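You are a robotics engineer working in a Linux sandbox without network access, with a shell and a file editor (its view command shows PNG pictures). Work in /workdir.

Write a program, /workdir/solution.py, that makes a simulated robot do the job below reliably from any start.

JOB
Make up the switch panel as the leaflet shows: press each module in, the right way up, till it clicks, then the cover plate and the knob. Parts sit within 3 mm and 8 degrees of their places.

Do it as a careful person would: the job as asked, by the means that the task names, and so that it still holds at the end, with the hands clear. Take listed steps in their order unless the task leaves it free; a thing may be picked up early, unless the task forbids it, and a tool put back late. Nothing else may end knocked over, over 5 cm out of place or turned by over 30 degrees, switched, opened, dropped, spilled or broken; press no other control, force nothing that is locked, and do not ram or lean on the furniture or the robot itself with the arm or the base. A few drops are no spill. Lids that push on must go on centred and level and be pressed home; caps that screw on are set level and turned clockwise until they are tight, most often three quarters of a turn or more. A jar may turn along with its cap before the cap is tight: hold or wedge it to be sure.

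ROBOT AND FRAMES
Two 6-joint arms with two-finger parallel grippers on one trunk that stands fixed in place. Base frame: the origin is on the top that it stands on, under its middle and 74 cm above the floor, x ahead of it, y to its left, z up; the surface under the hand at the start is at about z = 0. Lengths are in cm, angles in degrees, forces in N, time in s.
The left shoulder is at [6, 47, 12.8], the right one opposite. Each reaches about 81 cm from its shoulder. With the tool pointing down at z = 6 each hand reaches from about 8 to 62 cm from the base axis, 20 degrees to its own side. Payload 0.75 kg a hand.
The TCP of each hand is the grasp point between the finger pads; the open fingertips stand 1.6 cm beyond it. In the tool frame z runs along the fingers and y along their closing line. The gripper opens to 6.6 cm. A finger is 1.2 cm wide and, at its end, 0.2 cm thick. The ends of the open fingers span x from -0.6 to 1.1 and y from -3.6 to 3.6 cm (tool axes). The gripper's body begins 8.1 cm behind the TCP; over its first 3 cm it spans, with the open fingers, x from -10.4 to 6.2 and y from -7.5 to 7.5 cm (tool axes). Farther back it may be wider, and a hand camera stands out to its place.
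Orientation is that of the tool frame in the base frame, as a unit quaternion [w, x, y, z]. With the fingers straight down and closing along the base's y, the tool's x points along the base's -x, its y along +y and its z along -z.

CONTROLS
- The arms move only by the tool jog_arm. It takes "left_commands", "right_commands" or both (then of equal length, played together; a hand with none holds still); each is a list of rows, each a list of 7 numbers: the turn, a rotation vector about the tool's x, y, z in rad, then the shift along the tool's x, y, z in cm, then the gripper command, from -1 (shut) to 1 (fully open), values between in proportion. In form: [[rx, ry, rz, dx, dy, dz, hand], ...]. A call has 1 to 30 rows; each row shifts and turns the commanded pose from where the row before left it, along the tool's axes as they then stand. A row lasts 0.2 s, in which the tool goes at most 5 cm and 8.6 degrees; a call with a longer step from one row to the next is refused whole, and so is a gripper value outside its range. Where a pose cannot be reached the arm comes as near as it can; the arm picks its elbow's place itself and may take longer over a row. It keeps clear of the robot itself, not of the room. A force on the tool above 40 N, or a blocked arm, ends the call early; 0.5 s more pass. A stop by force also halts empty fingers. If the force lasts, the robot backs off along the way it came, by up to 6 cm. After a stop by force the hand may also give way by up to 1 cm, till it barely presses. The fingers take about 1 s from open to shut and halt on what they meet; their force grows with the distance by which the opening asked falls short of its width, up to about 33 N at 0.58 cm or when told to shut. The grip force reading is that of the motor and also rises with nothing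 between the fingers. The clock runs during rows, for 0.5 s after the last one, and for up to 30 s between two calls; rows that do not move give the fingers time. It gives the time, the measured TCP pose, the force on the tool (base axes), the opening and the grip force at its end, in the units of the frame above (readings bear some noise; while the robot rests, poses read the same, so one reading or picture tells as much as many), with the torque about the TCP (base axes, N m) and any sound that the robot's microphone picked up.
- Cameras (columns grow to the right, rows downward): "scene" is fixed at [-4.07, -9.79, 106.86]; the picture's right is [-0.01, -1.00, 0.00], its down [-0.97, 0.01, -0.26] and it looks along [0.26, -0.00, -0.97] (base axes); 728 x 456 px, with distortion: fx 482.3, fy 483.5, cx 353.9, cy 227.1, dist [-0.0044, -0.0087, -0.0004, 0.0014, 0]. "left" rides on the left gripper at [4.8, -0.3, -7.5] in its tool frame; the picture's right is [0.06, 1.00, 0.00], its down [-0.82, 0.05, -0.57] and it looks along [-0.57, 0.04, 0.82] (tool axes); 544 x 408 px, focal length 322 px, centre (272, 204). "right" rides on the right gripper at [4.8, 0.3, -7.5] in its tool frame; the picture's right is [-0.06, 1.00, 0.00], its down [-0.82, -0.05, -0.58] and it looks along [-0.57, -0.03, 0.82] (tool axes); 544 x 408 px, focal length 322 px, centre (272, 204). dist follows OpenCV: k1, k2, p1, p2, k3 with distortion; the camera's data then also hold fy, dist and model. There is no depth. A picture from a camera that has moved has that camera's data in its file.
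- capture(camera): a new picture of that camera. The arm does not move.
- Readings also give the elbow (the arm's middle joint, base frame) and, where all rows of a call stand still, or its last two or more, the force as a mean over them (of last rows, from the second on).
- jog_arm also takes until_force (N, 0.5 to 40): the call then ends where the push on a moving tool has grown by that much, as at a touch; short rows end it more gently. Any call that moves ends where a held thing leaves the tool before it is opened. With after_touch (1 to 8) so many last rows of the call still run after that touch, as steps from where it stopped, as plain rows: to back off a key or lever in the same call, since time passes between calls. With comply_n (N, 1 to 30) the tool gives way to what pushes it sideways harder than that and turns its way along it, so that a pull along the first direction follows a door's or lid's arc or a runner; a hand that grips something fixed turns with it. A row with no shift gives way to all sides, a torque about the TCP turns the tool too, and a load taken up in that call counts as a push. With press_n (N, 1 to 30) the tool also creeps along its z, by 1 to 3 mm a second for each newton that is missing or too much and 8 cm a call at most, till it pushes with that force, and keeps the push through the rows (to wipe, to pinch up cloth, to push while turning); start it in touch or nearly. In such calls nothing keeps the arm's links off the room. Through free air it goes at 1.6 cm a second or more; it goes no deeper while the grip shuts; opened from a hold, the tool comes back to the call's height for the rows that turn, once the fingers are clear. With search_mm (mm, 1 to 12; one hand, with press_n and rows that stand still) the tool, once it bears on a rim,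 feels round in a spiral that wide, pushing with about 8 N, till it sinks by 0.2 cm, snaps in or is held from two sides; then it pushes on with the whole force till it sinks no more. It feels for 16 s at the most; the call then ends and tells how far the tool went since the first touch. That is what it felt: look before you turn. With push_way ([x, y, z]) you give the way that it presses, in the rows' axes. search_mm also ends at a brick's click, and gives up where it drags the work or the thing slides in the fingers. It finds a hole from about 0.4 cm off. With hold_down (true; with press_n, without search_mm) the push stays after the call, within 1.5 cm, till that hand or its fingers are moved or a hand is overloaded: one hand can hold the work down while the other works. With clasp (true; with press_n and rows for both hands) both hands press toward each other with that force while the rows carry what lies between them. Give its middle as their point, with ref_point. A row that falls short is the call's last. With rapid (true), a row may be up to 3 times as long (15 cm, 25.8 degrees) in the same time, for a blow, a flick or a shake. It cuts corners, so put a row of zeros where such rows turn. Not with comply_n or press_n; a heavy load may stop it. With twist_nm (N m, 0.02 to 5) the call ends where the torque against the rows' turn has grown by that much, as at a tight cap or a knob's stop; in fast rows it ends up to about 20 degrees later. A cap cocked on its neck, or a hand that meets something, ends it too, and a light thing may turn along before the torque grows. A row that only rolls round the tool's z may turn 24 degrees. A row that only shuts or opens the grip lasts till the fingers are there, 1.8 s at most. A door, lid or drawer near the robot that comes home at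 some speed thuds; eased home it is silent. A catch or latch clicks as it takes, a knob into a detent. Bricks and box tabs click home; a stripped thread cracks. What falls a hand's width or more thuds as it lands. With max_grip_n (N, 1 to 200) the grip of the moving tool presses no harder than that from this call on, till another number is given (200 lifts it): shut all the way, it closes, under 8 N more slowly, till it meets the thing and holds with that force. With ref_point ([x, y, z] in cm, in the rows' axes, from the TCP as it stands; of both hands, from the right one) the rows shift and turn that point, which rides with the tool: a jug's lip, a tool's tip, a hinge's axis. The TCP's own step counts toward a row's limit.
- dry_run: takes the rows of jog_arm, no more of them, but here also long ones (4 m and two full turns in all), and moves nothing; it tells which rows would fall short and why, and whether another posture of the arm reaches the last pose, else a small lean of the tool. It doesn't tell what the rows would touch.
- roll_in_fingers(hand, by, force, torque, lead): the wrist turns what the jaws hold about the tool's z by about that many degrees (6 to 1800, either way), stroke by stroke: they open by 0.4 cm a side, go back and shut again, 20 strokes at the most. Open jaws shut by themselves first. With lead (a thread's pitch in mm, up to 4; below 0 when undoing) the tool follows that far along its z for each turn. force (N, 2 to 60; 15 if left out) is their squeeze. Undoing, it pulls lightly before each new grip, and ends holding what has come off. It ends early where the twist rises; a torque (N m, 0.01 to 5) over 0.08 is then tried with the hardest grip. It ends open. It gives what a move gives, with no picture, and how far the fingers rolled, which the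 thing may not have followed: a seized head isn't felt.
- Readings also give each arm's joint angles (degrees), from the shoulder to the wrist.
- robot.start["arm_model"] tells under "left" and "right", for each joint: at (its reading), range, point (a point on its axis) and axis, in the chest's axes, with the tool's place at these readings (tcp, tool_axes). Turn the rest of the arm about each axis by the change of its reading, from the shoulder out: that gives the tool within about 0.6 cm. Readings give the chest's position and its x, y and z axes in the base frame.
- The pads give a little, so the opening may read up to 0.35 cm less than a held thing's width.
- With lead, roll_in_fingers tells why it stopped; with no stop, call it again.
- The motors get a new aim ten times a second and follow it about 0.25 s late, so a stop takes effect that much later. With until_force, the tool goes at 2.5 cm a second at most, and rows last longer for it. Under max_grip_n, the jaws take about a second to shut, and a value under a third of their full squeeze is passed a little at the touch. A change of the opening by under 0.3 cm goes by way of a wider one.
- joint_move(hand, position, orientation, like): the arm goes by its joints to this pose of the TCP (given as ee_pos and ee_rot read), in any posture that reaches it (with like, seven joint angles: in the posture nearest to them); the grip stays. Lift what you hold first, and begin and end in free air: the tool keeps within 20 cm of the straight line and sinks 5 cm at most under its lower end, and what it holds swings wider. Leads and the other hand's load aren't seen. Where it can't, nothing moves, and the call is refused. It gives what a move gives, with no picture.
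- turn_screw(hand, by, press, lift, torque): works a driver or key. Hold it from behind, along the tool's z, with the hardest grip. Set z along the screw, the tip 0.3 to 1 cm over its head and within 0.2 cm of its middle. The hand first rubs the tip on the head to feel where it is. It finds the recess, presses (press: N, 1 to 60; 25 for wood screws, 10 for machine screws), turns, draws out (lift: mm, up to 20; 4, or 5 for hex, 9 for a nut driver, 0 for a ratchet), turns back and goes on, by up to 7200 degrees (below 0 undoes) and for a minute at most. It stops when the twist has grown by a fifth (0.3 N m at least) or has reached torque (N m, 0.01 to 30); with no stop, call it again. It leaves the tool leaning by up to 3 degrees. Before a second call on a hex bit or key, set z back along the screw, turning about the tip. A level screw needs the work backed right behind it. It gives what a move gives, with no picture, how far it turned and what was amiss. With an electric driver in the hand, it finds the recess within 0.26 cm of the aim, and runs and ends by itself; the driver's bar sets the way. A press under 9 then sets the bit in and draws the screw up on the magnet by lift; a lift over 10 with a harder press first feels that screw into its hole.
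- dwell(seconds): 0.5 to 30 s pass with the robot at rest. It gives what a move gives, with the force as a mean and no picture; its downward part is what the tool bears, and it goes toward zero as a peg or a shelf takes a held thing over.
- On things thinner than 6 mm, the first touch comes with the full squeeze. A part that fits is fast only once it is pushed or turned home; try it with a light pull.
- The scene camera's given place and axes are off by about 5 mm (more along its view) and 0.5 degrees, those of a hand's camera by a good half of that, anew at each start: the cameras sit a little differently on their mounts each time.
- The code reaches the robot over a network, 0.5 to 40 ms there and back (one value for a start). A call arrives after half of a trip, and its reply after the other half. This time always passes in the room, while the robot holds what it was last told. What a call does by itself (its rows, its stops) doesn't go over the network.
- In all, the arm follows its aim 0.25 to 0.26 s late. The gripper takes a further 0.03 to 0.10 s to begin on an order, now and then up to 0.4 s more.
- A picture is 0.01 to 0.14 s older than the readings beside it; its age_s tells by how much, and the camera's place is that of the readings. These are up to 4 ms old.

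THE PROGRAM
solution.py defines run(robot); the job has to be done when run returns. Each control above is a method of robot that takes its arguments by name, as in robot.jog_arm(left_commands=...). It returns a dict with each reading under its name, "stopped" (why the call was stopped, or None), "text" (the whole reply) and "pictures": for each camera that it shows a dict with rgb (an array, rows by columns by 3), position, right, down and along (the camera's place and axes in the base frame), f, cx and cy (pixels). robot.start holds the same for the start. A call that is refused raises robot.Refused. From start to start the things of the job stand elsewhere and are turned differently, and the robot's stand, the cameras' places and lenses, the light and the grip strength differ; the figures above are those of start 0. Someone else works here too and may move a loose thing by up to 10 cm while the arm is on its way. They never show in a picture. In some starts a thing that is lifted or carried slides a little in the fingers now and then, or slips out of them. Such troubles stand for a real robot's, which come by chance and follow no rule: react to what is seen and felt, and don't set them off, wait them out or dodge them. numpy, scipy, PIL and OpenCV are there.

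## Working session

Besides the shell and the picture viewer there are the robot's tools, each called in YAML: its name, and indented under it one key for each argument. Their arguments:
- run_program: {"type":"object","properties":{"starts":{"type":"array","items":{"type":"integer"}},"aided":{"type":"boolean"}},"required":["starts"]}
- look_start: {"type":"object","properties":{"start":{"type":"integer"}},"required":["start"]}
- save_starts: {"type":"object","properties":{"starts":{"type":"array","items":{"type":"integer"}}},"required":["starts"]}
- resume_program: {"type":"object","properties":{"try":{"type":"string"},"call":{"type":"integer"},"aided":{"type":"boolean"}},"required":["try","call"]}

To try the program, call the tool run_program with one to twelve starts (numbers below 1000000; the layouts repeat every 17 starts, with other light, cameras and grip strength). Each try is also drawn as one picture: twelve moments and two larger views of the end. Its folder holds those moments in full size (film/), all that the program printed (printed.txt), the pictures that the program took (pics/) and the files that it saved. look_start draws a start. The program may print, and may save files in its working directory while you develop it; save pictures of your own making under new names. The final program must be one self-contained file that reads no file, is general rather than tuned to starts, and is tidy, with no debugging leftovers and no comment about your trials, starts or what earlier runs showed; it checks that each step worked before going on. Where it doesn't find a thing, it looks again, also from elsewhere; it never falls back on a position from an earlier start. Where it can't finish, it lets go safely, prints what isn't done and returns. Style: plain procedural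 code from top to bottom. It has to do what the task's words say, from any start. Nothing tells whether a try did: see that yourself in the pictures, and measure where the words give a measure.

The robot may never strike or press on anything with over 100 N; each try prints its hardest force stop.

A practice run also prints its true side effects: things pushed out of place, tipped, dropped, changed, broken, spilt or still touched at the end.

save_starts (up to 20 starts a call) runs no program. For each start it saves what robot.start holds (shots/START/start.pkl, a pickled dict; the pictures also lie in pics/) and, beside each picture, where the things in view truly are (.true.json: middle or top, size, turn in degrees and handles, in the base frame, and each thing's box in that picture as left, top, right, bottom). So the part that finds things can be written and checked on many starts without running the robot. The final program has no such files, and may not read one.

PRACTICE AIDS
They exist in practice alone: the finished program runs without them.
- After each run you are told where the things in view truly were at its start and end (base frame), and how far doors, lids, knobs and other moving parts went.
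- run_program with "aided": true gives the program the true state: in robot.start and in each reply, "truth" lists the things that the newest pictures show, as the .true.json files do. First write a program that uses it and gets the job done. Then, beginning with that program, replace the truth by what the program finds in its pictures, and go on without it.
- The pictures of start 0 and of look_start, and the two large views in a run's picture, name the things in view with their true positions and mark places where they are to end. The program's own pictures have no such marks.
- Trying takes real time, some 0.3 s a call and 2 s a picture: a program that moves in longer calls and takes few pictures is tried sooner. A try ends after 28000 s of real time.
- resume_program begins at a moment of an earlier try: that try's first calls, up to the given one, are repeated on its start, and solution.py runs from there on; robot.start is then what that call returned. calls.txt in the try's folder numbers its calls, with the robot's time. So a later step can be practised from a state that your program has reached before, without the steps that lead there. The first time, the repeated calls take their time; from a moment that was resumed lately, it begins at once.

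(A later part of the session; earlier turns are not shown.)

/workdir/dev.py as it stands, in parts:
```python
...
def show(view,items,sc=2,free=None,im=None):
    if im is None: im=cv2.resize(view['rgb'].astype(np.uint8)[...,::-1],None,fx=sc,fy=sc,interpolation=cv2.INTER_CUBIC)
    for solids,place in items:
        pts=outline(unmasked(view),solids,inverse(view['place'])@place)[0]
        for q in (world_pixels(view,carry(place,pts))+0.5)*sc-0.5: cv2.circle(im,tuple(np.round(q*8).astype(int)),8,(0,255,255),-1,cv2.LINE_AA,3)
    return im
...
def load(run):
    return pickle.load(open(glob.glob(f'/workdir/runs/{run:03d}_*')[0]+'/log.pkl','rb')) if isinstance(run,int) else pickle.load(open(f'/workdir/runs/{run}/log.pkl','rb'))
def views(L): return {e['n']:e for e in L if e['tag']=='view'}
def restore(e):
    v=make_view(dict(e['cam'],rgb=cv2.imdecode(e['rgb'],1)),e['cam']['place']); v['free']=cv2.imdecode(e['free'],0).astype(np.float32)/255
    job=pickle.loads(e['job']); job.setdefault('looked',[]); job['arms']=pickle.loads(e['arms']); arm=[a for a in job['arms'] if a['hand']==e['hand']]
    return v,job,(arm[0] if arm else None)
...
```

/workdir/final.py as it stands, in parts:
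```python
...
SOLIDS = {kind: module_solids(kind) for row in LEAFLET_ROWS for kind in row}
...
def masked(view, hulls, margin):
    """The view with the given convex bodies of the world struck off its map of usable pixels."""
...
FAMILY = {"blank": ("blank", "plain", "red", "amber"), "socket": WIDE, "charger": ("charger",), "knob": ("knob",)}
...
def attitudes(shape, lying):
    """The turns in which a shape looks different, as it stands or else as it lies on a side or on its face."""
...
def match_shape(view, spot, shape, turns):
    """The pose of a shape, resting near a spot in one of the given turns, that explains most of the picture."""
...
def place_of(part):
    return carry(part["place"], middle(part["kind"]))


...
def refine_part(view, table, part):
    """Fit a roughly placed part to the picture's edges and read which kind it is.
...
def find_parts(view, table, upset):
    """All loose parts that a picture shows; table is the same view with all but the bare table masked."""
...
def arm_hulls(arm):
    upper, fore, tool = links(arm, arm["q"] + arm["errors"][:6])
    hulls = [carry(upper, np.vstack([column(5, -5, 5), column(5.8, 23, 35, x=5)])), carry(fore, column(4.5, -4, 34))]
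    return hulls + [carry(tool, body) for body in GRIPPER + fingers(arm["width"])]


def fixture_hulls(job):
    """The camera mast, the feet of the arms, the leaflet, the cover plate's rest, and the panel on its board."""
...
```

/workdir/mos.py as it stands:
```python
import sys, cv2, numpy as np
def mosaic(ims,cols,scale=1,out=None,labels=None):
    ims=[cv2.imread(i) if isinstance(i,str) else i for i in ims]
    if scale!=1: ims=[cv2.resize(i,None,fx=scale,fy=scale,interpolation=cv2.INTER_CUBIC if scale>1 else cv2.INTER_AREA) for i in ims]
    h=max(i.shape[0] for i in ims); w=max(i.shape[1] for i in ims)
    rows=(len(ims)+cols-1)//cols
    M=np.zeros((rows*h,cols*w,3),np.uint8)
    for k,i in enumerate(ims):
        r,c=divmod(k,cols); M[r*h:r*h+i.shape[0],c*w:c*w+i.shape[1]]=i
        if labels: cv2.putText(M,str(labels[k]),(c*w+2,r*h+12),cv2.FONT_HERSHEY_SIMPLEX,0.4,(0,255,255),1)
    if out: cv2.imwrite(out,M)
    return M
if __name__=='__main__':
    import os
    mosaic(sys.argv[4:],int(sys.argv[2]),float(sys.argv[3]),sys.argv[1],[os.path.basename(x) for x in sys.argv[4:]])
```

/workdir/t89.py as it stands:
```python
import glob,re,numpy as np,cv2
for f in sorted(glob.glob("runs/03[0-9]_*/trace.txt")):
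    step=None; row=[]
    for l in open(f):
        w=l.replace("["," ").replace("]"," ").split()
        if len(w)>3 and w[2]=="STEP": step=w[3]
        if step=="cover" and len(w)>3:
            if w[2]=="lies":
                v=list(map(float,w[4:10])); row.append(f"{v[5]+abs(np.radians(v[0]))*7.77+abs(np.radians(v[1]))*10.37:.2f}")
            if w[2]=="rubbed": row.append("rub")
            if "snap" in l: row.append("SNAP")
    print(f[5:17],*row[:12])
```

```bash
cd /workdir && python3 t89.py | cut -d' ' -f2- | sort | tr '\n' ';' | fold -w 200; cat > t90.py <<'EOF'
exec(open("dev.py").read())
L=load("039_start317"); V=views(L); ims=[]
for n in (256,451,629):
    v,job,arm=restore(V[n])
    hulls = fixture_hulls(job) + [hull for other in job["arms"] if other is not arm for hull in arm_hulls(other)]
    table=masked(v,hulls,2)
    spot=np.array([34.4,20.4,0])
    print(n,job["upset"])
    rough = [match_shape(table, spot, shape, attitudes(shape, False)) for shape in FAMILY]
    for r in rough:
        a=(r["kind"],round(r["score"],1),round(r["match"],2),round(r["shown"],2)); p=refine_part(v,table,r)
        print("  ",a,p["kind"],round(p["share"],2),round(p["merit"],1),round(p["blur"],3),place_of(p))
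    f=find_parts(v,table,job["upset"]); print([(p["kind"],place_of(p),round(p["blur"],3),round(p["share"],2)) for p in f])
    ims.append(show(v,[(SOLIDS[p["kind"]],p["place"]) for p in f],1)); ims.append((v["classes"][...,1:]*255*table["free"][...,None]).astype(np.uint8))
mosaic(ims,2,1.0,'v/a.png')
EOF
python3 t90.py
```

```text
-0.00 SNAP -0.07;-0.00 SNAP -0.11;-0.00 SNAP -0.11 SNAP;-0.01 SNAP -0.13;-0.01 SNAP -0.18;-0.02 SNAP -0.02;-0.02 SNAP -0.06;-0.02 SNAP -0.12;-0.02 SNAP -0.12;-0.02 SNAP -0.14;-0.02 SNAP -0.15;-0.02 SN
AP -0.17;-0.03 SNAP -0.08;-0.03 SNAP -0.10;-0.03 SNAP -0.12;-0.03 SNAP -0.17 SNAP;-0.04 SNAP -0.09;-0.04 SNAP -0.15;-0.05 SNAP -0.12 SNAP;-0.05 SNAP -0.13;-0.05 SNAP -0.17;-0.06 SNAP -0.10 SNAP;-0.06 
SNAP -0.18;-0.06 SNAP -0.18;-0.07 SNAP -0.07;-0.07 SNAP -0.08;-0.07 SNAP -0.16;-0.07 SNAP -0.18;-0.08 SNAP -0.16;-0.15 SNAP -0.20 SNAP;0.00 SNAP -0.17;0.01 SNAP -0.09;0.01 SNAP -0.11 SNAP;0.01 SNAP -0
.15;0.01 SNAP -0.16;0.02 SNAP -0.02;0.02 SNAP -0.05;0.02 SNAP -0.07;0.03 SNAP -0.08;0.03 SNAP -0.10;0.03 SNAP -0.12;0.05 SNAP -0.09;0.06 SNAP -0.03;0.06 SNAP -0.04;0.06 SNAP -0.13;0.06 SNAP 0.07;0.07 
SNAP -0.04;0.07 SNAP -0.12;0.07 SNAP 0.05;0.14 SNAP 0.05;0.69 0.66 0.67 0.65 0.67 0.83 rub 0.82 SNAP rub -0.04;0.85 SNAP rub -0.06;0.86 rub 0.86 SNAP rub 0.05;0.89 SNAP rub -0.11;0.92 SNAP rub -0.06;0
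30_start59/;031_start59/;032_start100;037_start228;1.17 rub 1.19 SNAP rub -0.14;1.21 rub 0.84 SNAP rub -0.11;256 False
   ('blank', 11.4, 0.81, 0.99) blank 0.73 6.0 0.162 [34.06 20.96  1.54]
   ('socket', 14.4, 0.9, 0.66) regulator 0.62 5.5 1.297 [34.32 19.93  1.64]
   ('charger', 5.2, 0.4, 0.99) blank 0.38 0.7 0.788 [34.48 20.82  1.67]
   ('knob', 2.9, 0.53, 1.0) knob 0.2 0.1 0.849 [32.32 20.15  0.81]
[('regulator', array([42.23, 23.86,  1.71]), np.float64(0.063), 0.96), ('blank', array([34.06, 20.96,  1.55]), np.float64(0.15), 0.74)]
451 True
   ('blank', 9.4, 0.68, 1.0) red 0.51 2.5 2.592 [34.22 21.21  1.51]
   ('socket', 16.7, 0.88, 0.81) socket 0.91 13.9 0.229 [34.42 20.31  1.52]
   ('charger', 3.0, 0.24, 1.0) blank 0.62 1.2 1.373 [34.23 21.18  1.53]
   ('knob', 2.2, 0.43, 1.0) knob 0.44 0.4 0.906 [35.74 21.71  0.81]
[('socket', array([34.42, 20.31,  1.52]), np.float64(0.23), 0.91)]
629 True
   ('blank', 10.2, 0.71, 0.99) plain 0.58 3.4 2.474 [33.27 20.21  1.54]
   ('socket', 19.5, 0.81, 0.99) socket 0.98 18.8 0.095 [34.37 20.45  1.57]
   ('charger', 4.6, 0.35, 0.99) plain 0.58 1.5 2.474 [33.26 20.21  1.56]
   ('knob', 3.0, 0.57, 0.99) knob 0.27 0.2 1.094 [33.71 18.9   0.83]
[('socket', array([34.37, 20.45,  1.57]), np.float64(0.095), 0.98)]
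```

View /workdir/v/a.png

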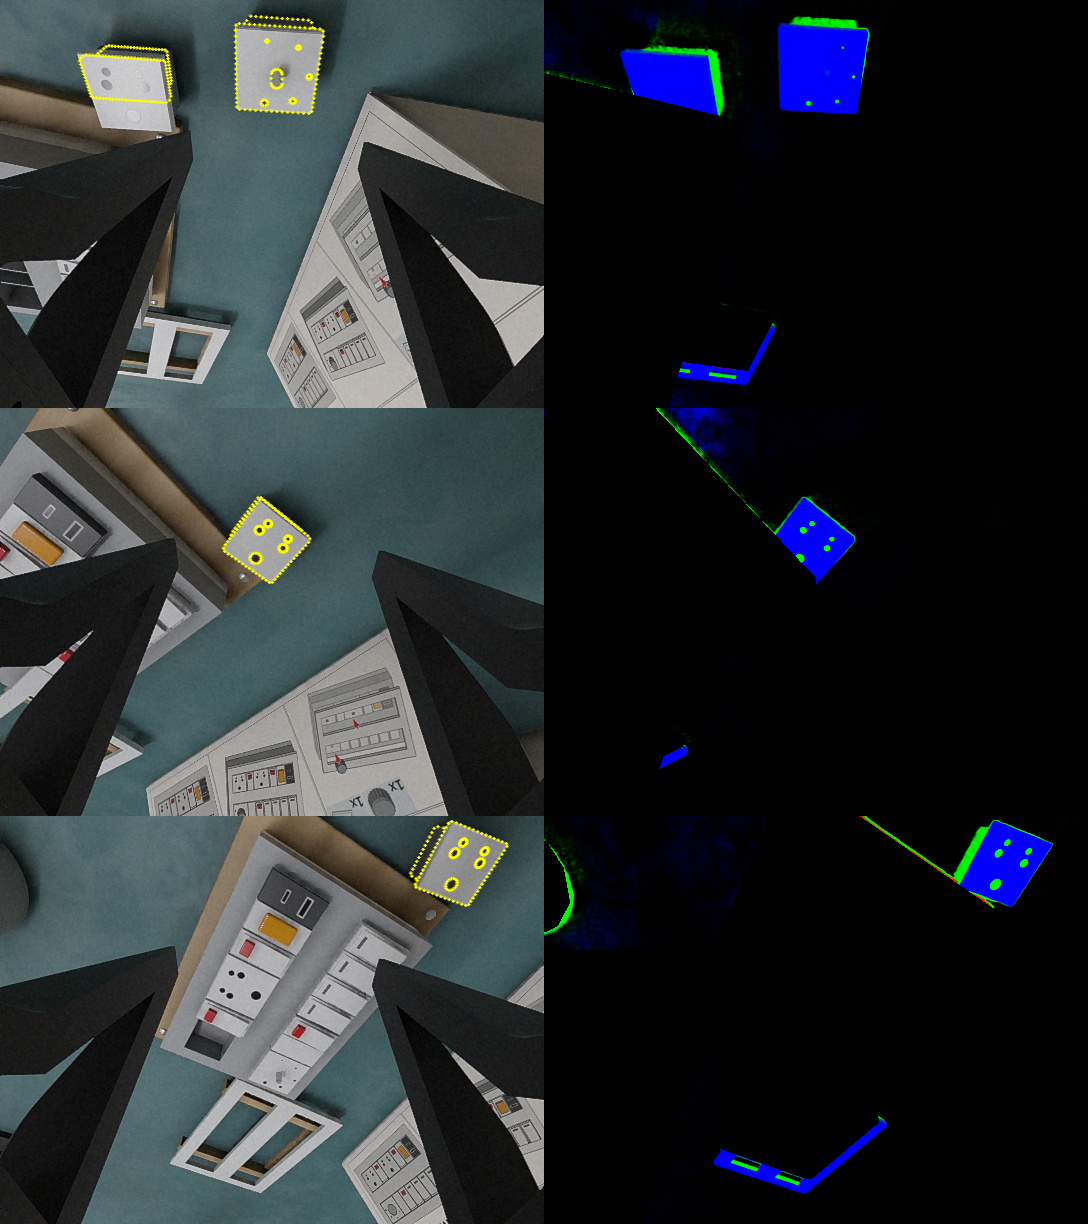

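```bash
cd /workdir; wc -l src/*.py; cat src/f_look.py
```

```text
    65 src/a_base.py
   106 src/b_parts.py
   470 src/c_vision.py
   215 src/d_arm.py
   171 src/e_room.py
   237 src/f_look.py
   209 src/f_search.py
   171 src/g_plan.py
   480 src/h_job.py
  2124 total

# ---------------------------------------------------------------- looking


def look(arm):
    """A new picture from the hand's camera, with the fingers blanked out."""
    picture = listen(arm["sounds"], arm["robot"].capture(camera=arm["hand"]))["pictures"][arm["hand"]]
    view = make_view(picture, true_camera(arm, arm["q"], arm["errors"]))
    margin = 4 if len(arm["sightings"]) > 3 else 14
    return masked(view, [carry(true_tool(arm), finger) for finger in fingers(arm["width"])], margin)


def panel_solids(job):
    """The frame with what is in it so far."""
    faces = [(carry(seat(slot), points), paint) for slot in job["slots"] if slot["home"]
             for points, paint in FACES[slot["kind"]]]
    if job["cover_home"]:
        return SOLIDS["cover"] + [(points, paint) for points, paint in faces if SHADE[paint] < 1]
    holes = [hole for hole, slot in zip(SOLIDS["frame"][1:], job["slots"]) if not slot["home"]]
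    return SOLIDS["frame"][:1] + holes + faces


def viewpoints(job, arm, count):
    """Tool poses that look at the frame and together tell most about the errors of the arm."""
    bodies, centre, options = obstacles(job), job["frame"][:3, 3], []
    x, y, _ = centre - shoulder(arm)
    for distance, roll, (tilt, bearing) in itertools.product(
            (19, 27), range(-150, 151, 50), [(0, 0), (20, 0), (35, 0), (45, 0), (22, 90), (22, -90), (15, 180), (35, 45), (35, -45)]):
        tool = turned(z=np.degrees(np.arctan2(y, x)) + bearing) @ turned(y=180 - tilt) @ turned(z=bearing + roll)
        ray = carry(tool, (-0.42, 0, 0.91))
        tool[:3, 3] = centre - distance * ray - carry(tool, arm["mount"][:3, 3])
        q = angles(arm, tool)
        if ray[2] < -0.55 and tool[2, 3] > CARRY_HEIGHT and in_range(q, 5) and room_for(arm, bodies, tool, finger_skin(6.6)) > 4:
            seen = inverse(true_camera(arm, q, np.zeros(12))) @ job["frame"]
            slopes = [gap(true_camera(arm, q, step) @ seen, job["frame"]) * 100 for step in np.eye(12) * 0.01]
            slopes = np.vstack([slopes, np.eye(6)[2:]]).T / SIGHTING_NOISE[:, None]
            options.append((tool, slopes.T @ slopes, q[5]))
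    known, chosen = np.diag(np.r_[ERROR_SIZES, FRAME_DOUBT] ** -2.0), []
    while options and len(chosen) < count:
        chosen.append(options.pop(int(np.argmax([np.linalg.slogdet(known + told)[1] for _, told, _ in options]))))
        known = known + chosen[-1][1]
    return [tool for tool, _, _ in sorted(chosen, key=lambda option: option[2])]


ERROR_SIZES = np.array([0.7, 0.7, 0.7, 2, 2, 2, 0.3, 0.3, 0.3, 0.3, 0.3, 0.3])
FRAME_DOUBT = np.array([1.5, 1.5, 1.5, 0.05])
SIGHTING_NOISE = np.array([0.12, 0.12, 0.1, 0.04, 0.04, 0.04])


def solve_errors(job):
    """Errors of both arms, and the frame's pose, that agree best with all sightings of the frame."""
    def frame(values):
        return moved(*values[25:]) @ job["frame_in_scene"] @ turned(z=values[24])

    def misses(values):
        result = [values / np.r_[ERROR_SIZES, ERROR_SIZES, FRAME_DOUBT]]
        for arm, errors in zip(job["arms"], (values[:12], values[12:24])):
            result += [gap(true_camera(arm, q, errors) @ seen, frame(values)) / SIGHTING_NOISE for q, seen in arm["sightings"]]
        return np.concatenate(result)

    found = least_squares(misses, np.r_[job["arms"][0]["errors"], job["arms"][1]["errors"], six(
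        inverse(job["frame_in_scene"]) @ job["frame"])[2], gap(job["frame"], job["frame_in_scene"])[3:]],
        loss="soft_l1", f_scale=2, max_nfev=12).x
    job["arms"][0]["errors"], job["arms"][1]["errors"], job["frame"] = found[:12], found[12:24], frame(found)


def sight_frame(job, arm, view, q):
    """Add the frame's pose in a picture, taken at the joint readings q, to the arm's sightings. False if it doesn't show.

    The slots look alike, so the fit is also tried a slot or two to either side.
    """
    frame, solids = job["frame"], panel_solids(job)
    view["place"] = true_camera(arm, q, arm["errors"])
    starts = [frame @ pose((0, 0, yaw), (0, 0, z)) for yaw in range(-9, 10, 3) for z in (-1.5, 0, 1.5)]
    start = best_shift(view, solids, starts, 100 if len(arm["sightings"]) < 3 else 24)
    fit = best_of([fit_edges(view, solids, frame, frame, (9, 9, 9, 5, 5, 5), start @ moved(x=slots * PITCH),
                             (10, 8, 6, 4, 3, 2, 2)) for slots in range(-2, 3)], "share")
    trace("sighting", arm["hand"], fit["share"], gap(fit["place"], frame))
    if fit["share"] > 0.83:
        arm["sightings"].append((q, inverse(view["place"]) @ fit["place"]))
        solve_errors(job)
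    return fit["share"] > 0.83


def calibrate(job, arm):
    """Learn how far the joint readings and the camera's mount are off, by looking at the frame from several sides."""
    missed = []
    for tool in viewpoints(job, arm, 7):
        if go_to(job, arm, tool):
            view = look(arm)
            if not sight_frame(job, arm, view, arm["q"]):
                missed.append((view, arm["q"]))
    for view, q in missed:
        sight_frame(job, arm, view, q)


TABLE_SPOTS = block(range(-5, 59, 3), range(-60, 61, 3), (1.5,))


def plain_to_see(table, spots, radius):
    """For each spot, whether a picture shows all round it, and from near enough."""
    around = carry(inverse(table["place"]), spots[:, None] + disc(radius, 0))
    near = np.linalg.norm(around.mean(1), axis=1) / table["f"] < (0.4 if "dist" in table else 0.09)
    return near & np.all((around[..., 2] > 3) & (sample(table["free"], pixels(table, around)) > 0.99), axis=1)


def notice_parts(job, view, arm=None):
    """Bring the list of loose parts up to date with a picture, and mark the spots of the table that it shows."""
    hulls = fixture_hulls(job) + [hull for other in job["arms"] if arm and other is not arm for hull in arm_hulls(other)]
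    kept = [part for part in job["parts"] if part["kind"] == "cover" or "searched" in part]
    hulls += [part_hull(part["kind"], part["place"]) for part in kept]
    if arm and arm["held"]:
        hulls.append(part_hull(arm["held"]["kind"], true_tool(arm) @ arm["held"]["in_hand"]))
    table = masked(view, hulls, 2)
    found = find_parts(view, table, job["upset"])
    for old in [part for part in job["parts"] if part["kind"] != "cover" and "searched" not in part]:
        new = min(found, key=lambda part: norm(place_of(part) - place_of(old)), default=None)
        apart = norm(place_of(new) - place_of(old)) if new else np.inf
        if apart < 2.5:
            if old["blur"] < 0.7 * new["blur"] and (apart < 1.2 or new["shown"] < 0.97):
                found = without(found, new)
                kept.append(old)
        elif not plain_to_see(table, place_of(old)[None], 2.5)[0]:
            kept.append(old)
    job["parts"] = kept + found
    job["seen"] = np.maximum(job["seen"], plain_to_see(table, TABLE_SPOTS, 1.2) * (2 if arm else 1))


def scene_error(job):
    """The shift from where the scene camera shows things to where the hands find them."""
    return moved(*gap(job["frame"], job["frame_in_scene"])[3:])


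def look_from_above(job):
    """A new picture from the scene camera, with the arms blanked out."""
    picture = listen(job["sounds"], job["robot"].capture(camera="scene"))["pictures"]["scene"]
    view = make_view(picture, scene_error(job) @ given_place(picture))
    return masked(view, [hull for arm in job["arms"] for hull in arm_hulls(arm)], 2)


def cover_missing(job):
    return not job["cover_home"] and not any(part["kind"] == "cover" for part in job["parts"])


def find_cover(job, view):
    """Bring the place of the loose cover plate up to date with a picture. At first it lies on a rest.

    Its bars may have been taken for other parts before; these are struck off.
    """
    panel = carry(job["frame"], block((-10.4, 10.4), (-7.8, 7.8), (-FRAME_TOP, 1.3)))
    score, place = match_plate(masked(view, [panel], 1), 2.4, cover_weights, range(-180, 0, 3))
    place = place @ moved(z=-0.8)
    fit = fit_edges(view, SOLIDS["cover"], place, place, (0.1, 0.1, 3, 1, 1, 0.05), reaches=(4, 3, 2))
    place, share = fit["place"], fit["share"]
    trace("cover", score, share, six(place))
    if score > 0.3 and share > 0.6:
        job["rests"] = job["rests"] or [moved(z=-place[2, 3]) @ place]
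        if norm((place - job["rests"][0])[:2, 3]) > 9:
            place[2, 3] = 0
        cover = {"kind": "cover", "place": place, "blur": 0.25}
        job["parts"] = [part for part in job["parts"] if part["kind"] != "cover" and ("searched" in part or not covers(cover, part))]
        job["parts"].append(cover)


def survey(job, swing=0):
    """Draw both arms aside and note all loose parts that show from above."""
    for arm in job["arms"]:
        park(job, arm, swing)
    view = look_from_above(job)
    if not job["cover_home"] and not any(part["kind"] == "cover" and "searched" in part for part in job["parts"]):
        find_cover(job, view)
    notice_parts(job, view)
    trace("parts", [(part["kind"], *part["place"][:2, 3].round().tolist()) for part in job["parts"]])


def see_panel(job, view, target, kind, places):
    """Where a target on the frame shows in a picture, past a part at any of these places; None if it doesn't."""
    view = masked(view, [np.vstack([carry(place, body) for place in places]) for body in BODIES[kind]], 4)
    solids, near = panel_solids(job), job["frame"] @ moved(*target[:2, 3])
    fit = fit_edges(view, solids, job["frame"], near, (0.3, 0.3, 0.5, 0.3, 0.3, 0.2),
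                    best_shift(view, solids, [job["frame"]], 12), (6, 4, 3, 2, 2))
    trace("panel", fit["share"], gap(fit["place"] @ inverse(job["frame"]) @ near, near))
    return fit["place"] @ target if fit["share"] > 0.4 else None


def see_held(arm, view, sunk=False):
    """Bring the pose of the held part in the fingers up to date. False if it doesn't show there.

    It is taken to be where it was first seen, unless it fits clearly better as it may have slid or turned since.
    The two edges of the cover plate's end bar look alike, so that fit is also tried a bar's width to either side.
    """
    held, tool = arm["held"], true_tool(arm)
    solids, pivot = (FACES if sunk else SOLIDS)[held["kind"]], tool @ moved(TIP[0], 0, 0.8)
    if held["kind"] != "cover":
        view, solids = unmasked(view), creased(solids)
    first = "first_seen" not in held
    expected, loose = tool @ held["in_hand" if first else "first_seen"], (1, 3, 1, 0.4, 0.15, 0.4)
    if first:
        kept = fit_edges(view, solids, expected, pivot, (0.5, 0.3, 0.5, 0.15, 0.15, 0.1), reaches=(7, 5, 3, 2, 2))
    else:
        kept = fit_edges(view, solids, expected, pivot, (0.3, 0.3, 0.3, 0.03, 0.03, 0.03), reaches=(3, 2, 2))
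    slid = best_of([fit_edges(view, solids, expected, pivot, loose, expected @ moved(x=x))
                    for x in ((0, -1.3, 1.3) if held["kind"] == "cover" else (0,))])
    if max(kept["share"], slid["share"]) < 0.75:
        for pitch in range(-70, 71, 10):
            starts = [pivot @ pose((0, pitch, 0), (0, 0, z)) @ inverse(pivot) @ expected for z in (-0.8, -0.4, 0, 0.4, 0.9)]
            slid = best_of([slid, fit_edges(view, solids, best_shift(view, solids, starts, 28), pivot, loose)])
        slid = best_of([slid, fit_edges(view, solids, slid["place"], pivot, loose, reaches=(4, 3, 2))])
    fit = slid if slid["share"] > 0.6 and slid["support"] > 1.15 * kept["support"] + 2 else kept
    trace("held" if fit is kept else "SLID", kept["share"], slid["share"], six(inverse(pivot) @ fit["place"] @ inverse(expected) @ pivot))
    held["in_hand"] = inverse(tool) @ fit["place"]
    if first or fit is slid:
        held["first_seen"] = held["in_hand"]
    return fit["share"] > 0.4


def look_at(job, spot, count=1, distance=24):
    """Note the loose parts round a spot with the hands' cameras, from so many sides. Gives the pictures."""
    bodies, options, views = obstacles(job), [], []
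    for arm, tilt, roll in itertools.product(job["arms"], (0, 20, 40), range(-135, 136, 45)):
        x, y, _ = spot - shoulder(arm)
        tool = turned(z=np.degrees(np.arctan2(y, x))) @ turned(y=180 - tilt) @ turned(z=roll)
        ray = carry(tool, (-0.35, 0, 0.94))
        tool[:3, 3] = spot - distance * ray - carry(tool, arm["mount"][:3, 3])
        if tool[2, 3] > CARRY_HEIGHT and in_range(angles(arm, tool), 5) and room_for(arm, bodies, tool, finger_skin(FULL_OPENING)) > 2:
            options.append((ray[2] + np.hypot(x, y) / 100 + abs(roll) / 2000, arm, tool, spot - distance * ray))
    for attempt in range(count + 2):
        options.sort(key=lambda option: option[0] + sum(max(0, 0.6 - norm(option[3] - view["place"][:3, 3]) / distance)
                                                        for view in views))
        if options and len(views) < count:
            _, arm, tool, _ = options.pop(0)
            if go_to(job, arm, tool, FULL_OPENING):
                views.append(look(arm))
                if cover_missing(job):
                    find_cover(job, views[-1])
                notice_parts(job, views[-1], arm)
    return views
```

```bash
cd /workdir; cat src/h_job.py
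```

```text
# ---------------------------------------------------------------- picking up and putting down

ROUGH = np.array([1.5, 1.5, 1.5, 0.12, 0.12, 0.2])


def still_holds(job, arm):
    """False once the part has left the fingers; where that happened is noted."""
    held = arm["held"]
    if held and arm["width"] < held["width"] - 0.9:
        trace("LOST", held["kind"], arm["width"], carry(true_tool(arm), TIP))
        job["lost"], arm["held"] = {"kind": held["kind"], "place": true_tool(arm) @ held["in_hand"]}, None
    return bool(arm["held"])


def agrees(part, planned):
    """Whether a part is as planned. If it looks the same in several turns, it is given the one nearest to the plan."""
    kind = part["kind"] if upright(part["place"]) else shape_of(part["kind"])
    step = {"knob": 5, "blank": 180, "amber": 180, "cover": 180}.get(kind, 360)
    if not upright(part["place"]):
        step = {"knob": 5, "socket": 90}.get(kind, 180)
    part["place"] = min((part["place"] @ turned(z=turn) for turn in range(0, 360, step)),
                        key=lambda place: norm(gap(place, planned["place"])[:3]))
    same = kind == (planned["kind"] if upright(part["place"]) else shape_of(planned["kind"]))
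    return same and norm(gap(part["place"], planned["place"])[:3]) < 15


def find_again(job, arm, planned, near):
    """The planned part as the hand's camera now shows it, or None if it isn't there like that."""
    view = look(arm)
    if not near:
        notice_parts(job, view, arm)
    old = next((part for part in job["parts"] if norm(place_of(part) - place_of(planned)) < 2.5), planned)
    part = track(view, old, 12 if near or "searched" in old else 30)
    job["parts"] = without(job["parts"], old)
    if part is None:
        if near:
            notice_parts(job, view, arm)
        return None
    if near and part["kind"] not in ("cover", "knob") and upright(part["place"]):
        kind, place, clear = read_face(view, shape_of(part["kind"]), part["place"])
        trace("face", kind, clear)
        if clear > 0.05:
            part.update(kind=kind, place=place, blur=0.03)
    job["parts"].append(part)
    return part if agrees(part, planned) else None


def pick(job, arm, planned, grip):
    """Take hold of a part and lift it. False if the hand can't get there or the fingers miss it.

    If the part turns out to lie otherwise than planned, it is only noted as it is.
    """
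    opening = grip["width"] + PLAY
    if not go_to(job, arm, hover(planned["place"] @ grip["tool"]), opening):
        return False
    part = find_again(job, arm, planned, False)
    if not part:
        return True
    tool = part["place"] @ grip["tool"]
    play = 0.6 if part["kind"] == "cover" else PLAY
    if strain(arm, tool) + crowding(job, arm, obstacles(job, but=part), tool, grip["width"] + play) == np.inf:
        return norm(gap(part["place"], planned["place"])[3:]) > 0.3
    if not glide(arm, over(tool), 2.0):
        return False
    part = find_again(job, arm, part, True)
    if not part:
        return True
    tool = part["place"] @ grip["tool"]
    if settle(arm, over(tool), TIP, 2 * ROUGH) and glide(arm, tool, 1.0):
        settle(arm, tool, TIP, ROUGH * (1, 1, 1, 1, 1, 0.5))
    miss = carry(inverse(tool) @ true_tool(arm), TIP) - TIP
    trace("grasp", miss)
    if max(abs(miss) / (0.5, 0.5, 0.35)) > 1:
        return False
    set_opening(arm, 0)
    trace("width", arm["width"], grip["width"])
    if not -0.6 < arm["width"] - grip["width"] < 0.2:
        set_opening(arm, opening)
        job["parts"], job["lost"] = without(job["parts"], part), part
        return False
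    in_hand = inverse(true_tool(arm)) @ part["place"]
    in_hand[:3, :3], in_hand[1, 3] = inverse(grip["tool"])[:3, :3], 0
    arm["held"] = dict(part, in_hand=in_hand, width=grip["width"], known=upright(part["place"]))
    job["parts"], job["looked"] = without(job["parts"], part), []
    if rise(arm) and still_holds(job, arm):
        see_held(arm, look(arm))
    return True


def let_go(arm, play):
    set_opening(arm, arm["held"]["width"] + play)
    arm["held"] = None


def put_down(job, arm, place):
    """Put the held part on the table. False if the hand can't get there."""
    held = arm["held"]
    planned = place @ inverse(held["in_hand"])
    if not go_to(job, arm, hover(planned)):
        return False
    view = look(arm)
    see_held(arm, view)
    notice_parts(job, view, arm)
    tool = place @ inverse(held["in_hand"])
    if norm(gap(tool, planned)[:3]) > 8 or any(norm(place_of(part) - place[:3, 3]) < 5 for part in job["parts"]):
        return True
    if not (glide(arm, over(tool), 2.0) and glide(arm, over(tool, 0.6), 1.0)):
        return False
    dip(arm, true_tool(arm)[2, 3] - tool[2, 3] + 0.3)
    if still_holds(job, arm):
        let_go(arm, PLAY)
        job["upset"] |= place[2, 2] < 0.99
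        if upright(place):
            place = resting(held["kind"], turned(z=heading(place)), *place_of(dict(held, place=place))[:2])
        job["parts"].append({"kind": held["kind"], "place": place, "blur": 0.1 if held["known"] else 1.0})
        if rise(arm):
            notice_parts(job, look(arm), arm)
    return True


# ---------------------------------------------------------------- setting in and pressing home


def sight_target(job, arm, target, sunk=False):
    """Where a pose on the frame lies as the hand's camera now shows it; None if panel or held part don't show."""
    if not still_holds(job, arm):
        return None
    view, held = look(arm), arm["held"]
    if not see_held(arm, view, sunk):
        return None
    return see_panel(job, view, target, held["kind"], [true_tool(arm) @ held["in_hand"]])


def line_up(job, arm, step, target):
    """Hold the part over its target so that the shoulder alone can lower it in. Gives the target as seen, or None."""
    held, goal = arm["held"], None
    planned = held["in_hand"]
    for attempt in range(6):
        goal = sight_target(job, arm, target)
        if goal is None or norm(gap(held["in_hand"], planned)[:3]) > 8:
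            return None
        entering = goal @ moved(z=step["entry"]) @ inverse(held["in_hand"])
        ready = swung(arm, entering, step["over"] - step["entry"])
        miss = gap(true_tool(arm) @ held["in_hand"], ready @ held["in_hand"])
        trace("miss", miss)
        if max(abs(miss) / step["tolerance"]) < 1.4:
            break
        if norm(miss[3:]) > 0.6 and not glide(arm, ready, 1.2):
            return None
        if not settle(arm, ready, held["in_hand"][:3, 3], step["tolerance"]):
            return None
    return goal


def set_in(job, arm, step, target):
    """Lower the held part into its place and let go of it. False if it doesn't go in."""
    held, ends = arm["held"], np.array([(0, 0, 0), step["top"]])
    tool = job["frame"] @ target @ moved(z=step["release"]) @ inverse(held["in_hand"])
    goal = line_up(job, arm, step, target) if go_to(job, arm, hover(tool)) else None
    for leeway in (0, 0, 0.2 * (held["width"] > 2.3)):
        if goal is None:
            break
        dip(arm, (inverse(goal) @ true_tool(arm) @ held["in_hand"])[2, 3] - step["release"] + 0.1)
        goal = sight_target(job, arm, target, sunk=True)
        if goal is not None:
            miss = carry(inverse(goal) @ true_tool(arm) @ held["in_hand"], ends) - ends
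            trace("lowered", miss.ravel(), six(inverse(goal) @ true_tool(arm) @ held["in_hand"])[:3])
            if abs(miss[:, :2]).max() > 0.45:
                break
            if miss[0, 2] < step["caught"] + leeway:
                let_go(arm, 0.6)
                return True
    return False


def see_set(job, view, step, target):
    """The target and the pose of the part that has been set in there, as a picture shows them.

    The pose is None if the part doesn't show there, or has tipped over. Of a module that is home only the face shows.
    """
    kind, goal = step["kind"], job["frame"] @ target
    seen = see_panel(job, view, target, kind, [goal, goal @ moved(z=step["entry"])])
    goal = goal if seen is None else seen
    if "slot" in step:
        (plate, paint), *marks = FACES[kind]
        fit = fit_edges(view, [(plate[-4:] * (1.03, 1.015, 1), paint), *marks], goal, goal @ moved(z=FACE_HEIGHT),
                        (0.5, 0.5, 0.7, 0.06, 0.06, 0.08), reaches=(5, 4, 3, 2))
        trace("home", fit["share"], six(inverse(goal) @ fit["place"]))
        if fit["share"] > 0.78:
            return goal, fit["place"]
    tilts = {"cover": ((0, 0, 0), (0, 3, 0), (0, -3, 0)), "knob": ((0, 0, 0),)}.get(kind, ((0, 0, 0), (7, 0, 0), (-7, 0, 0)))
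    slack = (2, 2, 0.01 if kind == "knob" else 2, *2 * [0.4 if kind == "cover" else 0.1], 0.5)
    fit = best_of([fit_edges(view, FACES[kind], goal @ pose(tilt, (0, 0, z)), goal, slack)
                   for z in np.linspace(0, step["entry"], 5) for tilt in tilts], "share")
    trace("lies", fit["share"], six(inverse(goal) @ fit["place"]))
    return goal, fit["place"] if fit["share"] > {"knob": 0.36, "cover": 0.55}.get(kind, 0.68) else None


def press(arm, spot, opening, forces, slides=()):
    """Press straight down on a spot with the fingertips, harder and harder till something snaps.

    The fingertips then rub through the given slides, with the last force.
    """
    tool, snaps = true_tool(arm), arm["sounds"].count("snap")
    tool[:3, 3] += spot + (0, 0, 0.6) - carry(tool, TIP)
    down = (-tool[2, :3]).tolist()
    going = (set_opening(arm, opening) and glide(arm, moved(z=RISE - 0.6) @ tool, 2.0) and glide(arm, tool, 1.0)
             and settle(arm, tool, TIP, ROUGH * (2, 2, 2, 1, 1, 1.5)))
    for force in forces:
        if going and arm["sounds"].count("snap") == snaps:
            going = send(arm, [arm["aim"]] * 7, press_n=force, push_way=down)
            trace("press", force, carry(true_tool(arm), TIP) - spot)
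    if going and len(slides):
        arm["aim"], touching = resting_aim(arm), true_tool(arm)
        follow(arm, [moved(*slide) @ touching for slide in slides], press_n=forces[-1], push_way=down)
        trace("rubbed", carry(true_tool(arm), TIP) - spot)
    arm["aim"] = arm["q"].copy()
    glide(arm, moved(z=RISE + 1) @ true_tool(arm), 1.5, 0.0)
    reset_aim(arm)


def come_over(job, step, target, opening, shunned=()):
    """Bring the hand that can best press on a part over its place. Gives the arm and its pose at the part, or None twice."""
    for attempt in range(3):
        arm, tool = press_pose(dict(job, failed=job["failed"] + 2 * list(shunned)),
                               carry(job["frame"] @ target, step["top"]), step["spread"])
        if arm is None or go_to(job, arm, hover(tool), opening):
            return arm, tool
        job["failed"].append(tool)
    return None, None


def press_home(job, step, target):
    """Press a part that has been set in till it has snapped and sits flush. False if it doesn't, or isn't there.

    A cover plate that rides on the modules is first slid off them.
    """
    kind, presses, blind = step["kind"], 0, []
    for attempt in range(10):
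        arm, tool = come_over(job, step, target, 5, blind) if len(blind) < 3 else (None, None)
        if arm is None:
            break
        view = look(arm)
        goal, place = see_set(job, view, step, target)
        if place is None:
            blind.append(tool)
            continue
        offset = inverse(goal) @ place
        if offset[2, 3] < (0.8 if kind == "knob" else 0.25) and "snap" in job["sounds"]:
            return True
        if presses and "slot" in step:
            seen, turn, clear = read_face(view, shape_of(kind), place)
            if clear > 0.5 and not agrees({"kind": seen, "place": turn}, {"kind": kind, "place": place}):
                break
        if presses == 4:
            return offset[2, 3] < 0.15
        if kind == "cover" and carry(offset, np.vstack(BODIES[kind]) * (1, 1, 0))[:, 2].max() > 0.7:
            back = (goal - place)[:3, 3] * (1, 1, 0)
            slides = [back * share for share in (0.3, 0.6, 1)] + list(back + np.tile(disc(0.3, 0, count=10), (2, 1)))
            press(arm, carry(place, step["top"]), 0, (3, 4), slides)
        else:
            presses += 1
            forces = (8, 14, 20, 26, 30, 30) if "slot" in step else (8, 14, 18)
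            press(arm, carry(place, step["top"]), step["spread"], forces)
    return False


def press_again(job, steps):
    """A pop tells that a catch has let go, which doesn't show: press all that is in once more, till none pops."""
    for attempt in range(4):
        if not job["popped"] and "pop" not in job["sounds"]:
            return True
        job["popped"] = False
        job["sounds"].clear()
        for step in [step for step in steps if step["done"] and not (step["kind"] == "regulator" and steps[-1]["done"])]:
            arm, _ = come_over(job, step, step["targets"][0], step["spread"])
            if arm:
                press(arm, carry(job["frame"] @ step["targets"][0], step["top"]), step["spread"], (12, 18))
    return False


# ---------------------------------------------------------------- the job

TRIES = 24


def list_steps(job):
    """For each part in turn: its targets on the frame, the spot to press on, and how exactly to line it up.

    The heights over the target tell where it is lined up (over), where it meets its place (entry),
    how far it is lowered (release) and how far it must have come to be let go (caught).
    """
    steps = []
    for slot in job["slots"]:
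        turns = (0, 180) if slot["kind"] in ("blank", "amber") else (0,)
        top = SOLIDS[slot["kind"]][2 if slot["kind"] in ("plain", "red", "amber") else 1][0][:, 2].max()
        steps.append({"kind": slot["kind"], "slot": slot, "targets": [seat(slot) @ turned(z=turn) for turn in turns],
                      "over": 3.8, "entry": 2.5, "caught": 1.65, "release": 1.4 if slot["kind"] in WIDE else 1.2,
                      "clear": 1.4, "top": (0.2 * (slot["kind"] == "red"), 0, top),
                      "tolerance": np.array([1.2, 1.2, 1.0, 0.06, 0.06, 0.25])})
    steps.append({"kind": "cover", "targets": [np.eye(4), turned(z=180)],
                  "over": 2.2, "entry": 0.85, "caught": 1.8, "release": 0.95, "clear": 2.2, "top": (0, 0, 0.8),
                  "tolerance": np.array([0.6, 0.6, 0.25, 0.05, 0.05, 0.25])})
    regulator = next(seat(slot) for slot in job["slots"] if slot["kind"] == "regulator") @ moved(z=FACE_HEIGHT)
    steps.append({"kind": "knob", "targets": [regulator @ turned(z=turn) for turn in range(0, 360, 30)],
                  "over": 1.9, "entry": 1.1, "caught": 0.85, "release": 0.45, "clear": 0.7, "top": (0, 0, 1.6),
                  "tolerance": np.array([1.5, 1.5, 20, 0.04, 0.04, 0.25])})
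    return [dict(step, done=False, tries=0, in_doubt=False, spread=2.0 * (step["kind"] == "regulator")) for step in steps]


def astray(job, part):
    """Whether a loose part lies on its side, or on the panel."""
    x, y, _ = carry(inverse(job["frame"]), place_of(part))
    return part["kind"] != "cover" and (not upright(part["place"]) or abs(x) < 12.5 and abs(y) < 10)


def blocked(job, step):
    """Whether a fallen part lies where the step's part is to go."""
    goal = {"kind": step["kind"], "place": job["frame"] @ step["targets"][0] @ moved(z=step["clear"])}
    return any(covers(goal, part) for part in job["parts"] if "searched" in part and part["kind"] != "cover")


def choose_move(job, step):
    """The next move for the held part, else for a part that has gone astray, else for a part of the step's kind."""
    goals = [job["frame"] @ target @ moved(z=step["clear"]) for target in step["targets"] if not blocked(job, step)]
    for arm in job["arms"]:
        if arm["held"]:
            wanted = goals and arm["held"]["known"] and arm["held"]["kind"] == step["kind"]
            return wanted and best_plan(job, [arm["held"]], goals, arm) or best_plan(job, [arm["held"]], [], arm)
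    strays = [part for part in job["parts"] if astray(job, part) and still_loose(job, part["kind"])]
    fitting = [part for part in job["parts"] if goals and part["kind"] == step["kind"] and not astray(job, part)]
    return step["tries"] < TRIES / 2 and best_plan(job, strays, []) or best_plan(job, fitting, goals)


def fallen_in(job, step):
    """The target over which a loose part of the step's kind lies, ready to be pressed; None if there is none."""
    corners = np.vstack(BODIES[step["kind"]])
    for part, target in itertools.product(job["parts"], step["targets"]):
        goal = {"kind": step["kind"], "place": job["frame"] @ target}
        if covers(goal, part) and agrees(part, goal) and abs(carry(part["place"] - goal["place"], corners)[:, :2]).max() < 0.8:
            job["parts"] = without(job["parts"], part)
            return target
    return None


def make_move(job, step, move):
    """Pick a part up, put it down or set it in. Gives its target once it has been set in, else None."""
    arm, grip, part = move["arm"], move["grip"], move["part"]
    trace("plan", part["kind"], move["cost"], arm["hand"], "held" if arm["held"] else part["place"][:2, 3], grip["width"],
          six(grip["tool"] @ turned(y=180)), move["end"][:3, 3], move["goal"])
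    if not arm["held"]:
        if not pick(job, arm, part, grip):
            job["failed"].append(part["place"] @ grip["tool"])
    elif move["goal"] is None:
        if not put_down(job, arm, move["end"]):
            job["failed"].append(move["end"] @ grip["tool"])
    else:
        step["in_doubt"] = "slot" in step
        if set_in(job, arm, step, step["targets"][move["goal"]]):
            return step["targets"][move["goal"]]
        job["failed"].append(move["end"] @ grip["tool"])
    return None


def do_step(job, step):
    """Fetch a part of the step's kind, set it in and press it home. False if that doesn't come off.

    After a mishap a module may still be in the slot, so that is looked at again before another one is fetched.
    """
    job["looked"], step["tries"] = [], 0
    while step["tries"] < TRIES:
        holding = any([still_holds(job, arm) for arm in job["arms"]])
        job["popped"] |= "pop" in job["sounds"]
        job["sounds"].clear()
        if job["lost"]:
            find_lost(job)
        if step["in_doubt"] and not holding and not blocked(job, step):
            step["in_doubt"] = False
            trace("IN DOUBT")
            if press_home(job, step, step["targets"][0]):
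                return True
        move = choose_move(job, step)
        target = make_move(job, step, move) if move else fallen_in(job, step)
        if not move and target is None:
            if holding or not look_further(job, step["kind"]):
                return False
            continue
        step["tries"] += 1
        if target is not None:
            if press_home(job, step, target):
                return True
            job["lost"] = {"kind": step["kind"], "place": job["frame"] @ target}
    return False


def find_frame(job):
    """Find the panel's frame and the leaflet, and calibrate both arms on the frame. Gives the view from above, or None.

    What the arms hide is seen with the arms elsewhere. A place where the hands' cameras show no frame is struck off.
    """
    view, wrong = look_from_above(job), []
    for swing in (0, 45, -45, 0):
        for arm in job["arms"]:
            aside = pose((0, 0, arm["side"] * swing), shoulder(arm) * (1, 1, 0)) @ pose((0, 180, 0), (25, 0, 27))
            near = drawn_in(arm, true_tool(arm), 25, 27)
            follow(arm, sweep(arm, true_tool(arm), near) + sweep(arm, near, aside))
        view = patched(look_from_above(job), view)
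        score, frame = match_plate(masked(view, wrong, 0), FRAME_TOP, frame_weights, range(-141, -38, 3))
        fit = fit_edges(view, SOLIDS["frame"][:1], frame, frame, (0.01, 0.01, 3, 1, 1, 0.01), reaches=(4, 3, 2))
        trace("frame", score, fit["share"], six(fit["place"]))
        if score > 0.2 and fit["share"] > 0.6:
            job.update(frame=fit["place"], frame_in_scene=fit["place"], leaflet=find_leaflet(view, fit["place"]))
            for arm in job["arms"]:
                calibrate(job, arm)
            if any(arm["sightings"] for arm in job["arms"]):
                return view
            wrong.append(carry(frame, slab(*FRAME_HALF, 0)))
    return None


def begin(robot):
    """Find the panel, calibrate both arms on it and note the loose parts. None if the panel doesn't show."""
    sounds = []
    job = {"robot": robot, "arms": [make_arm(robot, hand, sounds) for hand in ("left", "right")], "sounds": sounds,
           "slots": [dict(slot, home=False) for slot in leaflet_slots()], "cover_home": False, "parts": [], "rests": [],
           "frame": np.eye(4), "frame_in_scene": np.eye(4), "failed": [], "looked": [], "searched": [], "lost": None,
           "seen": np.zeros(len(TABLE_SPOTS)), "fell": None, "upset": False, "popped": False}
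    for arm in job["arms"]:
        reset_aim(arm)
    view = find_frame(job)
    if view is None:
        return None
    for arm in job["arms"]:
        if len(arm["sightings"]) < 5:
            calibrate(job, arm)
        trace("errors", arm["errors"], six(job["frame"]))
    job["leaflet"], view["place"] = scene_error(job) @ job["leaflet"], scene_error(job) @ view["place"]
    find_cover(job, view)
    notice_parts(job, view)
    survey(job)
    while cover_missing(job) and look_further(job, "cover"):
        pass
    return job


def finish(job):
    """Put down what is still held and draw both hands back."""
    for arm in job["arms"]:
        for attempt in range(4):
            move = still_holds(job, arm) and best_plan(job, [arm["held"]], [], arm)
            if move and not put_down(job, arm, move["end"]):
                job["failed"].append(move["end"] @ move["grip"]["tool"])
    for arm in job["arms"]:
        park(job, arm)


def run(robot):
    job = begin(robot)
    if job is None:
        print("Nothing is done: the panel's frame was not found.")
        return
    steps, fast = list_steps(job), True
    for stage in (steps[:-2], steps[-2:-1], steps[-1:]):
        for step in stage + stage:
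            if not step["done"]:
                trace("STEP", step["kind"])
                step["done"] = do_step(job, step)
                step.get("slot", {})["home"] = step["done"]
                job["upset"] = not step["done"] or any(astray(job, part) for part in job["parts"])
        job["cover_home"] = steps[-2]["done"]
        fast = press_again(job, steps)
        if not all(step["done"] for step in stage):
            break
    finish(job)
    undone = [step["kind"] for step in steps if not step["done"]]
    if undone:
        print("Not done:", ", ".join(undone))
    if not fast:
        print("A catch keeps letting go; not all parts may be fast.")
```

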